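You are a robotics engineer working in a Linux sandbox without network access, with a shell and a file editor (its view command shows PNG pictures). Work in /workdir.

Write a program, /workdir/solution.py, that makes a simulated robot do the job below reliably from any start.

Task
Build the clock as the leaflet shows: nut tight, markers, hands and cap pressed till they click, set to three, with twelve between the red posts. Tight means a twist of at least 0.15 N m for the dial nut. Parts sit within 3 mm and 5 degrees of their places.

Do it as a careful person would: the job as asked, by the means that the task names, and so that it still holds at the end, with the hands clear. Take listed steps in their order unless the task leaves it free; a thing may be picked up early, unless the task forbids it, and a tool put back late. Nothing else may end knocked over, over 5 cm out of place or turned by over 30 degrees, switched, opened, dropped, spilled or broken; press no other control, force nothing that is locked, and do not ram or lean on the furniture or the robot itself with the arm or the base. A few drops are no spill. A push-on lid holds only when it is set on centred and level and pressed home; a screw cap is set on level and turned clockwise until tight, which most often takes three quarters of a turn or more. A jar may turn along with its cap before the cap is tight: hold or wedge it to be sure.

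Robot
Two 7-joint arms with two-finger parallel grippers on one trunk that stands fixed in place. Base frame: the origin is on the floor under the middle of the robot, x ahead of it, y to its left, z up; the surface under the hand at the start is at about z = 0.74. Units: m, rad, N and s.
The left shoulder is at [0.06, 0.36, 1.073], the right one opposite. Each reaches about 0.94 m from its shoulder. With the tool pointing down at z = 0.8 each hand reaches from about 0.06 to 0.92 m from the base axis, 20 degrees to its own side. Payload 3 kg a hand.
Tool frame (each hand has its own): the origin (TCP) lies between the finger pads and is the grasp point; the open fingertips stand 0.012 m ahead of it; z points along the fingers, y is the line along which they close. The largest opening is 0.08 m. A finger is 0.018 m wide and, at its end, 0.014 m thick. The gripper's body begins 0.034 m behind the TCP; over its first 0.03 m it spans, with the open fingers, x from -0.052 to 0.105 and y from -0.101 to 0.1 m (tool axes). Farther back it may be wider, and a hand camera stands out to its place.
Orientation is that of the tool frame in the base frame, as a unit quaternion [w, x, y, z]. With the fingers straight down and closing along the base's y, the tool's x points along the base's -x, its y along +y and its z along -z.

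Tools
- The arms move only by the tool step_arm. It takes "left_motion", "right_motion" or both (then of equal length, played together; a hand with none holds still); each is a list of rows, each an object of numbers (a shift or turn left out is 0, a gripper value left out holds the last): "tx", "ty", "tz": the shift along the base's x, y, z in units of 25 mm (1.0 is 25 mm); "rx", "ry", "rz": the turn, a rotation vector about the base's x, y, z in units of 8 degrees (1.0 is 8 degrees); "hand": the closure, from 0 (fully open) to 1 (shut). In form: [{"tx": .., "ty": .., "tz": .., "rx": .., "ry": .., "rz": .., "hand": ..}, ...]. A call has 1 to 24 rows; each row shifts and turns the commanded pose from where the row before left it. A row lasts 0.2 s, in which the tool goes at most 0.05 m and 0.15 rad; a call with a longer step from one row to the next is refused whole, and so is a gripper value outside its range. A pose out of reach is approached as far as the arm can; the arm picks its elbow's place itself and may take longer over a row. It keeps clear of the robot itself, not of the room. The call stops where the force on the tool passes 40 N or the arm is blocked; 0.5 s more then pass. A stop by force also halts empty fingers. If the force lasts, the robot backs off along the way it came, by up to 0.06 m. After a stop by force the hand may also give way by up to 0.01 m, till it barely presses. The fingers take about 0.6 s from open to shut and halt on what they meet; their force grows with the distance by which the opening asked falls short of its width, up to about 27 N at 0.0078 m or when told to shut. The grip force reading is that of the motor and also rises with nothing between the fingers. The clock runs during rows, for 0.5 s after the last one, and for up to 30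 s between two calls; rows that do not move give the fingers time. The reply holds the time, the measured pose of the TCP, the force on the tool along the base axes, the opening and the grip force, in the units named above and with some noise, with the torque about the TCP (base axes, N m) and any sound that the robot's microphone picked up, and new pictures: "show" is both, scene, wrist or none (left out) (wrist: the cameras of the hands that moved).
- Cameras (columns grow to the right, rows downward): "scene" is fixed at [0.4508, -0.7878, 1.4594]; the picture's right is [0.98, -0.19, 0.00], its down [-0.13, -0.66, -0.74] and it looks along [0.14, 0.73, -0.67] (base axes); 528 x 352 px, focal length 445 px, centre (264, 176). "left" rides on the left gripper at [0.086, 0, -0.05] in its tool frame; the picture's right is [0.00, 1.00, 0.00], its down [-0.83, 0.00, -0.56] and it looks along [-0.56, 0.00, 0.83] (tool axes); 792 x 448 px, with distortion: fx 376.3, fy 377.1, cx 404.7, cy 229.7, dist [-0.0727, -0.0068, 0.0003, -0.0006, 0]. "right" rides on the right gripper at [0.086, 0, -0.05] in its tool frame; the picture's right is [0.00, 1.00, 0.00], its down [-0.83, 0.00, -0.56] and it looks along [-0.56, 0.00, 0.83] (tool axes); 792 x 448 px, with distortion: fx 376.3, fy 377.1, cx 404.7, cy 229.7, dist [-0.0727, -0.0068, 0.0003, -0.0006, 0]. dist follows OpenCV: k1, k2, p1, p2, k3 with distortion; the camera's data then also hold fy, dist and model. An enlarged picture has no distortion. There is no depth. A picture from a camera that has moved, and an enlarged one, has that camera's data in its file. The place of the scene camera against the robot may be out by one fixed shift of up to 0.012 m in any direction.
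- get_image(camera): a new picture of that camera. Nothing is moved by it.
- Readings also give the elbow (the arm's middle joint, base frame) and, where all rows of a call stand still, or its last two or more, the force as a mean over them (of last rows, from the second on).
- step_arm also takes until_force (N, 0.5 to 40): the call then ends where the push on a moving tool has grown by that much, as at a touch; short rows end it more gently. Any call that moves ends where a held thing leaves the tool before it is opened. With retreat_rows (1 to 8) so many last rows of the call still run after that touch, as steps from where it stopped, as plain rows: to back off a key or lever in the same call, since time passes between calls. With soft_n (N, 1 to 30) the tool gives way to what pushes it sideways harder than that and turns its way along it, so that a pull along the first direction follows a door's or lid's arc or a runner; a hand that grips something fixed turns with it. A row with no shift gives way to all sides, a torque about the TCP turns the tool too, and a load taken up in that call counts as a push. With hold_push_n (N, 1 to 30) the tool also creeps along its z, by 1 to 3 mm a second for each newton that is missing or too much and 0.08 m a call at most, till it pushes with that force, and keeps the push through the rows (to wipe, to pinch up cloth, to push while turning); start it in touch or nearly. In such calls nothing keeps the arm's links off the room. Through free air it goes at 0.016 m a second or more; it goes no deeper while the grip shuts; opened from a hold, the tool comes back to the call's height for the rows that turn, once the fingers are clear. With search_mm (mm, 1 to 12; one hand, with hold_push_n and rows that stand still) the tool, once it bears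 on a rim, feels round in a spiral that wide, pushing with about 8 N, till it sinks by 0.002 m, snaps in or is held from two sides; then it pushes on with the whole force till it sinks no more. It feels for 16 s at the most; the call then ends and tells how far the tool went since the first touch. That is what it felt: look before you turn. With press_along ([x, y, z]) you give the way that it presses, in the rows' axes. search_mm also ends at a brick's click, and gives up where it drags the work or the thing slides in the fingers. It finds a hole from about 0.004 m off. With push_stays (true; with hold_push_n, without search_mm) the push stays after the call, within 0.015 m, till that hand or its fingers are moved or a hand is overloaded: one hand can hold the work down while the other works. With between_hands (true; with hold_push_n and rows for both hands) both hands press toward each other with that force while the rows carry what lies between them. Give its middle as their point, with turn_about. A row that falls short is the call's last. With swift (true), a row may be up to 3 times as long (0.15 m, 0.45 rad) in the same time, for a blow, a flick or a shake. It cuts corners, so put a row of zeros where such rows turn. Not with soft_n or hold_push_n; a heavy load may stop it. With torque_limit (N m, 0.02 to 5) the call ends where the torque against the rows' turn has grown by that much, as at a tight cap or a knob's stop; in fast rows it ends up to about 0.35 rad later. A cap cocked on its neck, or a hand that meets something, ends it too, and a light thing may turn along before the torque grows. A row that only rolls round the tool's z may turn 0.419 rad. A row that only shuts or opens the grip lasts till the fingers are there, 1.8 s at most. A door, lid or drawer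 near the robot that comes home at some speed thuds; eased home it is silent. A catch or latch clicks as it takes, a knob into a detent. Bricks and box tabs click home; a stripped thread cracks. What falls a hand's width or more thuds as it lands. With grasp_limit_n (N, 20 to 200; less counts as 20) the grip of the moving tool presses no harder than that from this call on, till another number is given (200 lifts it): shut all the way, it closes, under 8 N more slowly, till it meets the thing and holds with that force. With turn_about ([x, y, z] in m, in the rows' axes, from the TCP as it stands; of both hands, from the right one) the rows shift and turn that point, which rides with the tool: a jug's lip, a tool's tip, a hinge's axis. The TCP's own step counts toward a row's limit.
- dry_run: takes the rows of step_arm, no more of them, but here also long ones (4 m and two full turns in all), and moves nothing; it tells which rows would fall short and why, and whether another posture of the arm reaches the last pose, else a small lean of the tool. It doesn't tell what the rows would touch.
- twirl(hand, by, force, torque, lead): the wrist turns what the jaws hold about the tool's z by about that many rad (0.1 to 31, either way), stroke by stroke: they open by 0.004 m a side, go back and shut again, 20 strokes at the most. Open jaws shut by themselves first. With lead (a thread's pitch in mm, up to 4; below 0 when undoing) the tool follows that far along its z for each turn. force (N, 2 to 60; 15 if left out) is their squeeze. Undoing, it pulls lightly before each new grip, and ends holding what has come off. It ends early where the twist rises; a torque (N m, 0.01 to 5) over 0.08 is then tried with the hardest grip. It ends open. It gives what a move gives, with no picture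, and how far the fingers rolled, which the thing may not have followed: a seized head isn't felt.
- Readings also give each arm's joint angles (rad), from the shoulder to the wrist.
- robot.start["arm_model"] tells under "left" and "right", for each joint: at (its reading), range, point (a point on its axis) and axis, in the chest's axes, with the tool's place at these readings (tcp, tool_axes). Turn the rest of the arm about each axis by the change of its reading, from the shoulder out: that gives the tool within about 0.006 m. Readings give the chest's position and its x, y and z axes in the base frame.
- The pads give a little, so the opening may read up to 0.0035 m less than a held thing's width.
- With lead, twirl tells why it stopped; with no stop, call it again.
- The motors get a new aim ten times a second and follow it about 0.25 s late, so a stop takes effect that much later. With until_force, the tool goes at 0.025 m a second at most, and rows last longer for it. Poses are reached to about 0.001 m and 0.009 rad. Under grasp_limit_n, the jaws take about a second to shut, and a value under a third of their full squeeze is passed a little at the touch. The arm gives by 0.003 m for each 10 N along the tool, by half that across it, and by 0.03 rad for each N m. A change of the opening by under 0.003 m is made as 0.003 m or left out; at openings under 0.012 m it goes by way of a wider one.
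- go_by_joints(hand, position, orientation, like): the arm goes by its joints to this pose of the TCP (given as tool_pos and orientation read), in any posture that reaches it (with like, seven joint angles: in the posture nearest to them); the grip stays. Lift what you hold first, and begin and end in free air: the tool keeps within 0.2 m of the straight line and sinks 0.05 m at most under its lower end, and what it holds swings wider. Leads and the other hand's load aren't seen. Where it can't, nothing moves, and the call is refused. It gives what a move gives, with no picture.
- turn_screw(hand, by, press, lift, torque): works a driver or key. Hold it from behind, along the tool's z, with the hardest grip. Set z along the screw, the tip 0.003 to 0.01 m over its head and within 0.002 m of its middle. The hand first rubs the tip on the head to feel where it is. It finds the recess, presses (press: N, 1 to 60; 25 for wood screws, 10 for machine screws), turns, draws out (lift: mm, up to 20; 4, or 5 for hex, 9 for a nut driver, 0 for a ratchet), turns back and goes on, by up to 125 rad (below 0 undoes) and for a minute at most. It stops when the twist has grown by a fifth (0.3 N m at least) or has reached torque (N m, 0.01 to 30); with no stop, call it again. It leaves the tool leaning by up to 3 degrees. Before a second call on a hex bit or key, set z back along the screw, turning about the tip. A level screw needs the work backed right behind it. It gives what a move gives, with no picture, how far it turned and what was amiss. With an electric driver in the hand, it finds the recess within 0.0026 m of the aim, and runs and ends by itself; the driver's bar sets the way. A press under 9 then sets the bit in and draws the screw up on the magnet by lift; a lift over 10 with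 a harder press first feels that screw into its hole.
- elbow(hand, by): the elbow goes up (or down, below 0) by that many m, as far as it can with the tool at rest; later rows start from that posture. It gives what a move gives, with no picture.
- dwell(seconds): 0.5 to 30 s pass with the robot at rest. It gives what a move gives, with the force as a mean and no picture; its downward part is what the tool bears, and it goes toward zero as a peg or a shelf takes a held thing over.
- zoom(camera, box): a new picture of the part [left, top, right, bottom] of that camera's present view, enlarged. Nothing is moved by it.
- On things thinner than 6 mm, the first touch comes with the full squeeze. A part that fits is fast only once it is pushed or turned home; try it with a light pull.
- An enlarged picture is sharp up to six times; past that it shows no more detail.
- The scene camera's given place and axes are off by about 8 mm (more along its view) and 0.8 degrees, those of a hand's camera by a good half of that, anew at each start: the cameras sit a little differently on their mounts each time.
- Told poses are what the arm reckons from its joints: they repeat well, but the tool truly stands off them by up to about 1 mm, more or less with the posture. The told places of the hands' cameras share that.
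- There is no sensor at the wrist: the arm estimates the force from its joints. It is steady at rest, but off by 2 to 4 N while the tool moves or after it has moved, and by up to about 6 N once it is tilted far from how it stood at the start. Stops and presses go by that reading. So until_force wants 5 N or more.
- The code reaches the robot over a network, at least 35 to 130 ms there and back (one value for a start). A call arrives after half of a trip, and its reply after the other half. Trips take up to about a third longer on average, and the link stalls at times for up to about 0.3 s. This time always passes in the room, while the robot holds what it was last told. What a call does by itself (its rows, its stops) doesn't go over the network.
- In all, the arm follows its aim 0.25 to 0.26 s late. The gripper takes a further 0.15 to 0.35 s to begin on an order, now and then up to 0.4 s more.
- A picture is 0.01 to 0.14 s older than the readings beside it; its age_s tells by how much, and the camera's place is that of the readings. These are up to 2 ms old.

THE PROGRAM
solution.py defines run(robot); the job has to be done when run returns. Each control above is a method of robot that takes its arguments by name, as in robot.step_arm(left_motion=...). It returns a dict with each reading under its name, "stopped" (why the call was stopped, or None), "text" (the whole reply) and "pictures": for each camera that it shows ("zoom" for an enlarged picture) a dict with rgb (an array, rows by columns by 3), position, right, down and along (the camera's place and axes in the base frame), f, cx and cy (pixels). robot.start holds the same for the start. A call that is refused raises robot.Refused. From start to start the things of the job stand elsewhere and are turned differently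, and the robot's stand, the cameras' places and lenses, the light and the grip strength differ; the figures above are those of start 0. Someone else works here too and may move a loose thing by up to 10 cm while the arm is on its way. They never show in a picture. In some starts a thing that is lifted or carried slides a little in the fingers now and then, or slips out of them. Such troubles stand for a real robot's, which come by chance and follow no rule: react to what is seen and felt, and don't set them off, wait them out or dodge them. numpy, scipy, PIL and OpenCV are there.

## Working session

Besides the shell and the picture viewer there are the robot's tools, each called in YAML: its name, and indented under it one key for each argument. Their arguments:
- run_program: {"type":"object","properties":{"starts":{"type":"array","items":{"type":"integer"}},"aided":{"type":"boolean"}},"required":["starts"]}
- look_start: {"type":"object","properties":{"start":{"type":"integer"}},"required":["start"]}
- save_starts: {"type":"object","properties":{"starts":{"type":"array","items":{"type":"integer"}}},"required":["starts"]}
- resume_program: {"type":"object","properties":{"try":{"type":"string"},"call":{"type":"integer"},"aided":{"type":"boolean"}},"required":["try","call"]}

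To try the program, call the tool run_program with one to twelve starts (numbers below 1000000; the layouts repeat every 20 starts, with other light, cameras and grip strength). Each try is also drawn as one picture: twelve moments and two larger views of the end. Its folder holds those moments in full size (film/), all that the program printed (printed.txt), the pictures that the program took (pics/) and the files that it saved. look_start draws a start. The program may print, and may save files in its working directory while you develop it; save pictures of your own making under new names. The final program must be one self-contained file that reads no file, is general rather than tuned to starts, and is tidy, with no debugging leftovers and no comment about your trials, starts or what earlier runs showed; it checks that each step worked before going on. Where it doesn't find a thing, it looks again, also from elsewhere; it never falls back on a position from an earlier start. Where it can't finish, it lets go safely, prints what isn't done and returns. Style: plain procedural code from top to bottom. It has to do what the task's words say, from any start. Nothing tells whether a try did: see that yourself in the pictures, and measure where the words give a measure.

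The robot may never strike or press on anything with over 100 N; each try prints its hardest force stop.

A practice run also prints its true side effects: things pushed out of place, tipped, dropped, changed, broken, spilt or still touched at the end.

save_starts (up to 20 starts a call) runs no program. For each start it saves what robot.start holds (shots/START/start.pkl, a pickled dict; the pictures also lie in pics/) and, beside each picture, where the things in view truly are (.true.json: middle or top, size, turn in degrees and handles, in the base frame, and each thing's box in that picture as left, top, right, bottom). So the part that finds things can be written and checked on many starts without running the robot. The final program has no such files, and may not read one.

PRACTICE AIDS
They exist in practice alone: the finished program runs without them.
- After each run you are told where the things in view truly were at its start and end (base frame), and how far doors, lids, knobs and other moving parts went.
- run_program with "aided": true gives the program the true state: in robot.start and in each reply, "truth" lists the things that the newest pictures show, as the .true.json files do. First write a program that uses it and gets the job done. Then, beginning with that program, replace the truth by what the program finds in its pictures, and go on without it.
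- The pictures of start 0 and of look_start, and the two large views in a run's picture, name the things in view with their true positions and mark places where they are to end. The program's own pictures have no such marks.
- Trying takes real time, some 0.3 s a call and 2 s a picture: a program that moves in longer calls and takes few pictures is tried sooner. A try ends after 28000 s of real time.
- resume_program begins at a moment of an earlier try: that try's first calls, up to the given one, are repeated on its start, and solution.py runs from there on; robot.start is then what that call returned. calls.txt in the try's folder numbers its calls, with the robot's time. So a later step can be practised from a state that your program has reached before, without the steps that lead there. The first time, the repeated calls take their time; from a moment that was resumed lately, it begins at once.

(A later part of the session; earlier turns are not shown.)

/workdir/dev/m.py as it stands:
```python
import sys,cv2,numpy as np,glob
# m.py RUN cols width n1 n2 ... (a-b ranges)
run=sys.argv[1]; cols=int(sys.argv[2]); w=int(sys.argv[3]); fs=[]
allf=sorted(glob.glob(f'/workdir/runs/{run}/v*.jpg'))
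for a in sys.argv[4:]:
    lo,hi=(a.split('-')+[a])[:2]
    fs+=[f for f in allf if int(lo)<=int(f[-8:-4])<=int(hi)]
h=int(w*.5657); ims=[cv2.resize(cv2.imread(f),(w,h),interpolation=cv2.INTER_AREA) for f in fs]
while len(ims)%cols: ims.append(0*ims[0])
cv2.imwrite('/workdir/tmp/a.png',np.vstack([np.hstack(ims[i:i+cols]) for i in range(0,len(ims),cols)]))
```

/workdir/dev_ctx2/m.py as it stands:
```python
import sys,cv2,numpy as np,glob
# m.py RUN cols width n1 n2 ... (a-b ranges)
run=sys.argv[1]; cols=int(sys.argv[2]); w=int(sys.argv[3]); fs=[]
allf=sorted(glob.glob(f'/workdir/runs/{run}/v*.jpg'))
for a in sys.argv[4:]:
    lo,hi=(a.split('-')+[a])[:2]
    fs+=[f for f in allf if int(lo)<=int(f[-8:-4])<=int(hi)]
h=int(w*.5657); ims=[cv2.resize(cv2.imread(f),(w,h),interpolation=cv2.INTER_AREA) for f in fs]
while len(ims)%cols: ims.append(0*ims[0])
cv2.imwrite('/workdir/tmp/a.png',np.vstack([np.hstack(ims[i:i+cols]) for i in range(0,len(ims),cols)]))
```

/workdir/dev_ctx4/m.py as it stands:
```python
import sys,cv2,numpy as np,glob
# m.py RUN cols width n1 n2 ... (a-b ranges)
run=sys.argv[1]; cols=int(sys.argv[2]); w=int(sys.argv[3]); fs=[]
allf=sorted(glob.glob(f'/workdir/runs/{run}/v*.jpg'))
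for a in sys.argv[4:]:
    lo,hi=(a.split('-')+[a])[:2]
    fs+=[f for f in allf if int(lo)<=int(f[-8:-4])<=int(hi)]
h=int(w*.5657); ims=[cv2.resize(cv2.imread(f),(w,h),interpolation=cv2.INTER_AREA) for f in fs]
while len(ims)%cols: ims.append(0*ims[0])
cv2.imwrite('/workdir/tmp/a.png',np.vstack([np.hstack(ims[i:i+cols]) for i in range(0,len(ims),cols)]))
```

run_program:
  starts: [3,9,26]

```text
start 3: the program ran to its end; ended at 1134 s after 755 calls; force stops 0; side effects: none; picture: runs/025_start3/film.png
truly, at the start (base frame, m): clock cradle middle [0.636, -0.062, 0.772], turned 4.0 degrees; clock movement middle [0.566, -0.305, 0.779], turned 93.0 degrees; rubber washer middle [0.713, 0.261, 0.758], turned -89.0 degrees; poured panel middle [0.739, -0.351, 0.792], turned -95.0 degrees; brass washer middle [0.714, 0.207, 0.757], turned -89.0 degrees; dial nut middle [0.714, 0.152, 0.753], turned -89.0 degrees; large marker middle [0.558, 0.259, 0.761], turned -89.0 degrees; small marker middle [0.602, 0.259, 0.761], turned -89.0 degrees; small marker middle [0.603, 0.213, 0.761], turned -89.0 degrees; large marker middle [0.559, 0.213, 0.761], turned -89.0 degrees; small marker middle [0.603, 0.167, 0.761], turned -89.0 degrees; small marker middle [0.604, 0.121, 0.761], turned -89.0 degrees; large marker middle [0.559, 0.167, 0.761], turned -89.0 degrees; small marker middle [0.646, 0.26, 0.761], turned -89.0 degrees; small marker middle [0.647, 0.214, 0.761], turned -89.0 degrees; large marker middle [0.56, 0.121, 0.761], turned -89.0 degrees
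truly, at the end (base frame, m): clock cradle middle [0.637, -0.062, 0.772], turned 4.0 degrees; clock movement middle [0.637, -0.052, 0.804], turned 3.0 degrees; rubber washer middle [0.638, -0.062, 0.792], turned -93.0 degrees; poured panel middle [0.638, -0.062, 0.797], turned -86.0 degrees; brass washer middle [0.637, -0.062, 0.801], turned -91.0 degrees; dial nut middle [0.638, -0.062, 0.807], turned -140.0 degrees; large marker middle [0.71, -0.056, 0.802], turned -89.0 degrees; small marker middle [0.703, -0.093, 0.802], turned -89.0 degrees; small marker middle [0.679, -0.122, 0.802], turned -90.0 degrees; large marker middle [0.643, -0.134, 0.802], turned -89.0 degrees; small marker middle [0.698, -0.02, 0.802], turned -90.0 degrees; small marker middle [0.606, -0.127, 0.802], turned -29.0 degrees; large marker middle [0.632, 0.011, 0.802], turned -89.0 degrees; small marker middle [0.669, 0.004, 0.802], turned -89.0 degrees; small marker middle [0.577, -0.103, 0.802], turned -90.0 degrees; large marker middle [0.565, -0.067, 0.802], turned -29.0 degrees

start 9: the program ran to its end; ended at 748 s after 642 calls; force stops 0; side effects: ck nut is still touched; picture: runs/025_start9/film.png
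truly, at the start (base frame, m): clock cradle middle [0.652, -0.119, 0.772], turned 98.0 degrees; clock movement middle [0.535, -0.345, 0.779], turned -95.0 degrees; rubber washer middle [0.671, 0.208, 0.758], turned -93.0 degrees; poured panel middle [0.689, -0.42, 0.792], turned -95.0 degrees; brass washer middle [0.668, 0.154, 0.757], turned -93.0 degrees; dial nut middle [0.665, 0.099, 0.753], turned -93.0 degrees; large marker middle [0.516, 0.215, 0.761], turned -93.0 degrees; small marker middle [0.56, 0.213, 0.761], turned -93.0 degrees; small marker middle [0.558, 0.167, 0.761], turned -93.0 degrees; large marker middle [0.514, 0.169, 0.761], turned -93.0 degrees; small marker middle [0.555, 0.121, 0.761], turned -93.0 degrees; small marker middle [0.553, 0.075, 0.761], turned -93.0 degrees; large marker middle [0.511, 0.123, 0.761], turned -93.0 degrees; small marker middle [0.604, 0.211, 0.761], turned -93.0 degrees; small marker middle [0.602, 0.165, 0.761], turned -93.0 degrees; large marker middle [0.509, 0.077, 0.761], turned -93.0 degrees
truly, at the end (base frame, m): clock cradle middle [0.66, -0.122, 0.772], turned 98.0 degrees; clock movement middle [0.625, -0.118, 0.949], turned 96.0 degrees; rubber washer middle [0.624, -0.116, 0.933], turned -90.0 degrees; poured panel middle [0.628, -0.117, 0.936], turned -81.0 degrees; brass washer middle [0.63, -0.116, 0.939], turned -87.0 degrees; dial nut middle [0.638, -0.116, 0.948], turned -77.0 degrees; large marker middle [0.516, 0.215, 0.761], turned -93.0 degrees; small marker middle [0.56, 0.213, 0.761], turned -93.0 degrees; small marker middle [0.558, 0.167, 0.761], turned -93.0 degrees; large marker middle [0.514, 0.169, 0.761], turned -93.0 degrees; small marker middle [0.555, 0.121, 0.761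], turned -93.0 degrees; small marker middle [0.553, 0.075, 0.761], turned -93.0 degrees; large marker middle [0.511, 0.123, 0.761], turned -93.0 degrees; small marker middle [0.604, 0.211, 0.761], turned -93.0 degrees; small marker middle [0.602, 0.165, 0.761], turned -93.0 degrees; large marker middle [0.509, 0.077, 0.761], turned -93.0 degrees
dial nut: the dial nut is not to be made out in the fingers
dial nut: the dial nut does not go on
dial nut: the cradle was not found
dial nut: the cradle was not found
dial nut: the cradle was not found
dial nut: the cradle was not found
GAVE UP dial nut

start 26: the program ran to its end; ended at 1399 s after 1002 calls; force stops 3, the hardest at 40 N; side effects: none; picture: runs/025_start26/film.png
truly, at the start (base frame, m): clock cradle middle [0.517, -0.105, 0.772], turned 169.0 degrees; clock movement middle [0.373, -0.294, 0.779], turned -98.0 degrees; rubber washer middle [0.51, 0.214, 0.758], turned -90.0 degrees; poured panel middle [0.523, -0.375, 0.792], turned -98.0 degrees; brass washer middle [0.51, 0.16, 0.757], turned -90.0 degrees; dial nut middle [0.51, 0.105, 0.753], turned -90.0 degrees; large marker middle [0.355, 0.214, 0.761], turned -90.0 degrees; large marker middle [0.355, 0.168, 0.761], turned -90.0 degrees; large marker middle [0.355, 0.122, 0.761], turned -90.0 degrees; small marker middle [0.443, 0.214, 0.761], turned -90.0 degrees; small marker middle [0.443, 0.168, 0.761], turned -90.0 degrees; large marker middle [0.355, 0.076, 0.761], turned -90.0 degrees; small marker middle [0.443, 0.122, 0.761], turned -90.0 degrees; small marker middle [0.443, 0.076, 0.761], turned -90.0 degrees; hour hand middle [0.372, -0.409, 0.753], turned -14.0 degrees; minute hand middle [0.579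, 0.157, 0.753], turned -59.0 degrees
truly, at the end (base frame, m): clock cradle middle [0.517, -0.106, 0.772], turned 169.0 degrees; clock movement middle [0.514, -0.115, 0.804], turned 169.0 degrees; rubber washer middle [0.516, -0.105, 0.792], turned -94.0 degrees; poured panel middle [0.516, -0.106, 0.797], turned -101.0 degrees; brass washer middle [0.516, -0.106, 0.801], turned -48.0 degrees; dial nut middle [0.516, -0.106, 0.807], turned -163.0 degrees; large marker middle [0.588, -0.119, 0.802], turned -90.0 degrees; small marker middle [0.571, -0.153, 0.802], turned -90.0 degrees; small marker middle [0.54, -0.174, 0.802], turned -90.0 degrees; large marker middle [0.503, -0.177, 0.802], turned -90.0 degrees; small marker middle [0.492, -0.037, 0.802], turned -90.0 degrees; small marker middle [0.468, -0.161, 0.802], turned -75.0 degrees; large marker middle [0.53, -0.034, 0.802], turned -90.0 degrees; small marker middle [0.585, -0.081, 0.802], turned -90.0 degrees; small marker middle [0.461, -0.058, 0.802], turned -89.0 degrees; large marker middle [0.444, -0.092, 0.802], turned -90.0 degrees
small marker 3: the small marker does not go on
small marker 3: the small marker is not in its place
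```

```bash
cd /workdir; awk '/== step 6/{on=1} on' runs/025_start9/log.txt | head -44 | cut -c1-210; ls runs/025_start9/v0[23]*.jpg | xargs -n1 basename | tail -22 | tr '\n' ' '
```

```text
== step 6 dial nut call 280 real 246 elbow y 0.36
  #281 t348 step_arm 1{'hand': 0.59}  l [ 653.1 -118.8  861.9] F[-1. -0.  1.] w34.0 
  #282 t348 step_arm 1  l [ 653.7 -118.9  880.5] F[-1. -1.  1.] w34.0 
  #283 t351 step_arm 6  l [666.8  98.2 881.8] F[ 0. -0.  2.] w34.0 
  #286 t354 step_arm 3  l [665.8  99.8 795.2] F[0. 1. 1.] w34.0 
   part dial nut [664.94  99.42 760.14] 0.89
  #289 t356 step_arm 1  l [664.6  99.8 777.9] F[-0. -1.  1.] w34.0 
  #290 t358 step_arm 7 {'until_force': 6.0} l [665.1  99.4 765.1] F[-1. -1.  2.] w34.0 
  #291 t359 step_arm 1{'hand': 1.0}  l [665.1  99.4 765. ] F[-1. -1.  2.] w21.9 
   grip [0.16 0.02 4.86] 0 False
  #292 t360 step_arm 3  l [664.9  99.5 774.1] F[-1. -0.  1.] w21.9 
  #293 t362 step_arm 3  l [664.7  99.8 881. ] F[-2.  0.  1.] w21.9 
  #294 t364 step_arm 7  l [ 654.1 -118.9  881.4] F[-1. -0. -0.] w21.9 
  #295 t366 step_arm 1  l [ 653.5 -120.   860.6] F[-1.  0.  1.] w21.9 
   held [ 0.16 -0.2   0.01] 0.81
  #298 t369 step_arm 7  l [ 653.3 -119.5  860.7] F[-0.  1.  0.] w21.9 
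   SLID [ 0.01  0.01 -5.3 ] [ 0.   28.28 -0.  ] 0.14
TROUBLE dial nut: the dial nut is not to be made out in the fingers
  #302 t372 step_arm 1  l [ 653.2 -119.2  880.3] F[-1. -0.  1.] w21.9 
  #303 t374 step_arm 2  l [ 635.9 -116.3  957.2] F[-1.  1. -0.] w21.9 
   cradle [ 652.83 -118.57  741.13] -171.7 0.93
  #306 t376 step_arm 3  l [565.2 -77.7 881.5] F[-0.  1. -0.] w21.9 
  #307 t377 step_arm 1  l [565.  -77.9 881.7] F[-0.  1.  0.] w21.9 
  #308 t378 step_arm 3  l [565.4 -78.7 827.2] F[-1. -2.  1.] w21.9 
  #309 t381 step_arm 12 {'until_force': 6.0} l [565.8 -79.  815.9] F[-1. -1.  2.] w21.9 stopped in row 10 (left hand): the force on the tool changed by as much as was asked; the commanded pose now lies on the r
   set down 0 [ 0.33 -0.48  0.85]
  #310 t382 step_arm 1{'hand': 0.6012500000000001}  l [565.8 -79.  815.9] F[-1. -1.  1.] w32.1 
  #311 t383 step_arm 2  l [565.8 -78.9 846.4] F[-1.  0.  1.] w32.1 
  #312 t384 step_arm 1  l [565.9 -78.5 880.5] F[-0. -0.  1.] w32.1 
  #313 t385 step_arm 1  l [565.3 -78.9 880.9] F[-0. -1.  1.] w32.1 
  #314 t386 step_arm 4  l [568.8 -76.7 958. ] F[-2. -0.  2.] w32.1 
  #320 t389 step_arm 3  l [571.5 -81.8 926.1] F[-2.  1.  1.] w32.1 
  #321 t392 go_by_joints 0 [ 0.75  0.68 -0.01  1.41 -0.12  1.29 -0.43] l [571.1 -81.8 926.3] F[-0.  0.  2.] w32.1 
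  #324 t394 step_arm 3  l [569.7 -74.8 926.2] F[-2. -0.  0.] w32.1 
  #325 t397 go_by_joints 0 [0.56 0.6  0.11 1.57 0.17 1.12 0.92] l [569.6 -74.1 926.1] F[-2.  0.  1.] w32.1 
   stray dial nut [566.65 -78.78 806.02] [566.94 -78.93 805.51] 1 -10 0.89 True
  #328 t400 step_arm 1{'hand': 0.59}  l [569.7 -74.1 926.1] F[-2.  0.  1.] w32.1 
  #329 t401 step_arm 5  l [566.6 -78.2 889.7] F[-0. -1.  2.] w32.1 
  #332 t403 step_arm 2  l [565.2 -78.6 845.1] F[-0. -0.  0.] w32.1 
   part dial nut [566.06 -79.06 810.86] 0.93
  #335 t405 step_arm 1  l [565.9 -79.1 827.8] F[-1. -0.  0.] w32.1 
  #336 t407 step_arm 7 {'until_force': 6.0} l [566.1 -79.1 814.7] F[0. 1. 1.] w32.1 
  #337 t409 step_arm 1{'hand': 1.0}  l [566.1 -79.1 814.6] F[0. 1. 1.] w22.1 
   grip [0.03 0.   3.74] 0 False
v0271.jpg v0279.jpg v0280.jpg v0285.jpg v0288.jpg v0297.jpg v0300.jpg v0305.jpg v0319.jpg v0323.jpg v0327.jpg v0331.jpg v0334.jpg v0344.jpg v0347.jpg v0358.jpg v0362.jpg v0368.jpg v0374.jpg v0380.jpg v0386.jpg v0396.jpg 
```

```bash
cd /workdir; awk '/#337 /{on=1} on' runs/025_start9/log.txt | head -24 | cut -c1-330; python3 dev/m.py 025_start9 2 640 297-300 344-347
```

```text
  #337 t409 step_arm 1{'hand': 1.0}  l [566.1 -79.1 814.6] F[0. 1. 1.] w22.1 
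   grip [0.03 0.   3.74] 0 False
  #338 t410 step_arm 3  l [566.  -78.8 824.7] F[0. 1. 1.] w22.1 
  #339 t411 step_arm 2  l [566.  -79.  880.9] F[ 1. -1.  0.] w22.1 
  #340 t412 step_arm 3  l [ 653.3 -119.   881.8] F[-2.  0.  2.] w22.1 
  #341 t414 go_by_joints 0 [ 0.66  0.9   0.02  1.18 -0.02  1.06 -0.19] l [ 653.  -118.4  880.9] F[-2.  0.  1.] w22.1 
  #342 t415 step_arm 1  l [ 652.9 -118.3  861. ] F[-2.  0.  1.] w22.1 
   held [ 0.25 -0.15 -0.  ] 0.81
  #345 t418 step_arm 7  l [ 652.8 -118.5  860.5] F[-0.  1.  0.] w22.1 
   SLID [ 0.06 -0.   -4.86] [-0.   28.15  0.  ] 0.4
   shaft [ 0.6  -0.59 -0.04] 0.78
  #348 t421 step_arm 4  l [ 651.5 -118.6  844.6] F[-2. -1.  0.] w22.1 
  #349 t423 step_arm 24 {'until_force': 6.0} l [ 651.1 -119.3  836.8] F[-2. -1.  3.] w22.1 stopped in row 9 (left hand): the force on the tool changed by as much as was asked; the commanded pose now lies on the row's line, as far along as the tool got
   down [-1.03 -0.29 25.24]
  #350 t426 step_arm 8 {'hold_push_n': 8, 'search_mm': 2.5} l [ 653.2 -119.   831.8] F[-3. -2.  3.] w21.6 the left tool went since the first touch: [0.0013, 0.0002, -0.0051] stopped in row 8 (left hand): it sank and bears again, or is held from two sides; the commanded pose is now the measured one
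   searched [ 1.07  0.01 20.24]
  #351 t428 step_arm 16 {'until_force': 6.0} l [ 652.4 -119.6  825. ] F[-1. -1.  2.] w21.6 stopped in row 7 (left hand): the force on the tool changed by as much as was asked; the commanded pose now lies on the row's line, as far along as the tool got
   down [ 0.27 -0.59 13.44]
  #352 t445 step_arm 8 {'hold_push_n': 8, 'search_mm': 2.5} l [ 654.3 -119.   821. ] F[-6. -0.  8.] w21.3 the left tool went since the first touch: [0.0011, 0.0007, -0.0043]
   searched [2.17 0.01 9.44]
  #353 t446 step_arm 8 {'until_force': 6.0} l [ 654.3 -119.3  821. ] F[-4.  0.  2.] w21.6 stopped in row 4 (left hand): the force on the tool changed by as much as was asked; the commanded pose now lies on the row's line, as far along as the tool got
   down [ 2.17 -0.29  9.44]
  #354 t463 step_arm 8 {'hold_push_n': 8, 'search_mm': 2.5} l [ 658.3 -121.9  820.7] F[-5. -0. 11.] w21.3 the left tool went since the first touch: [0.0038, -0.0025, -0.0005]
   searched [ 6.17 -2.89  9.14]
```

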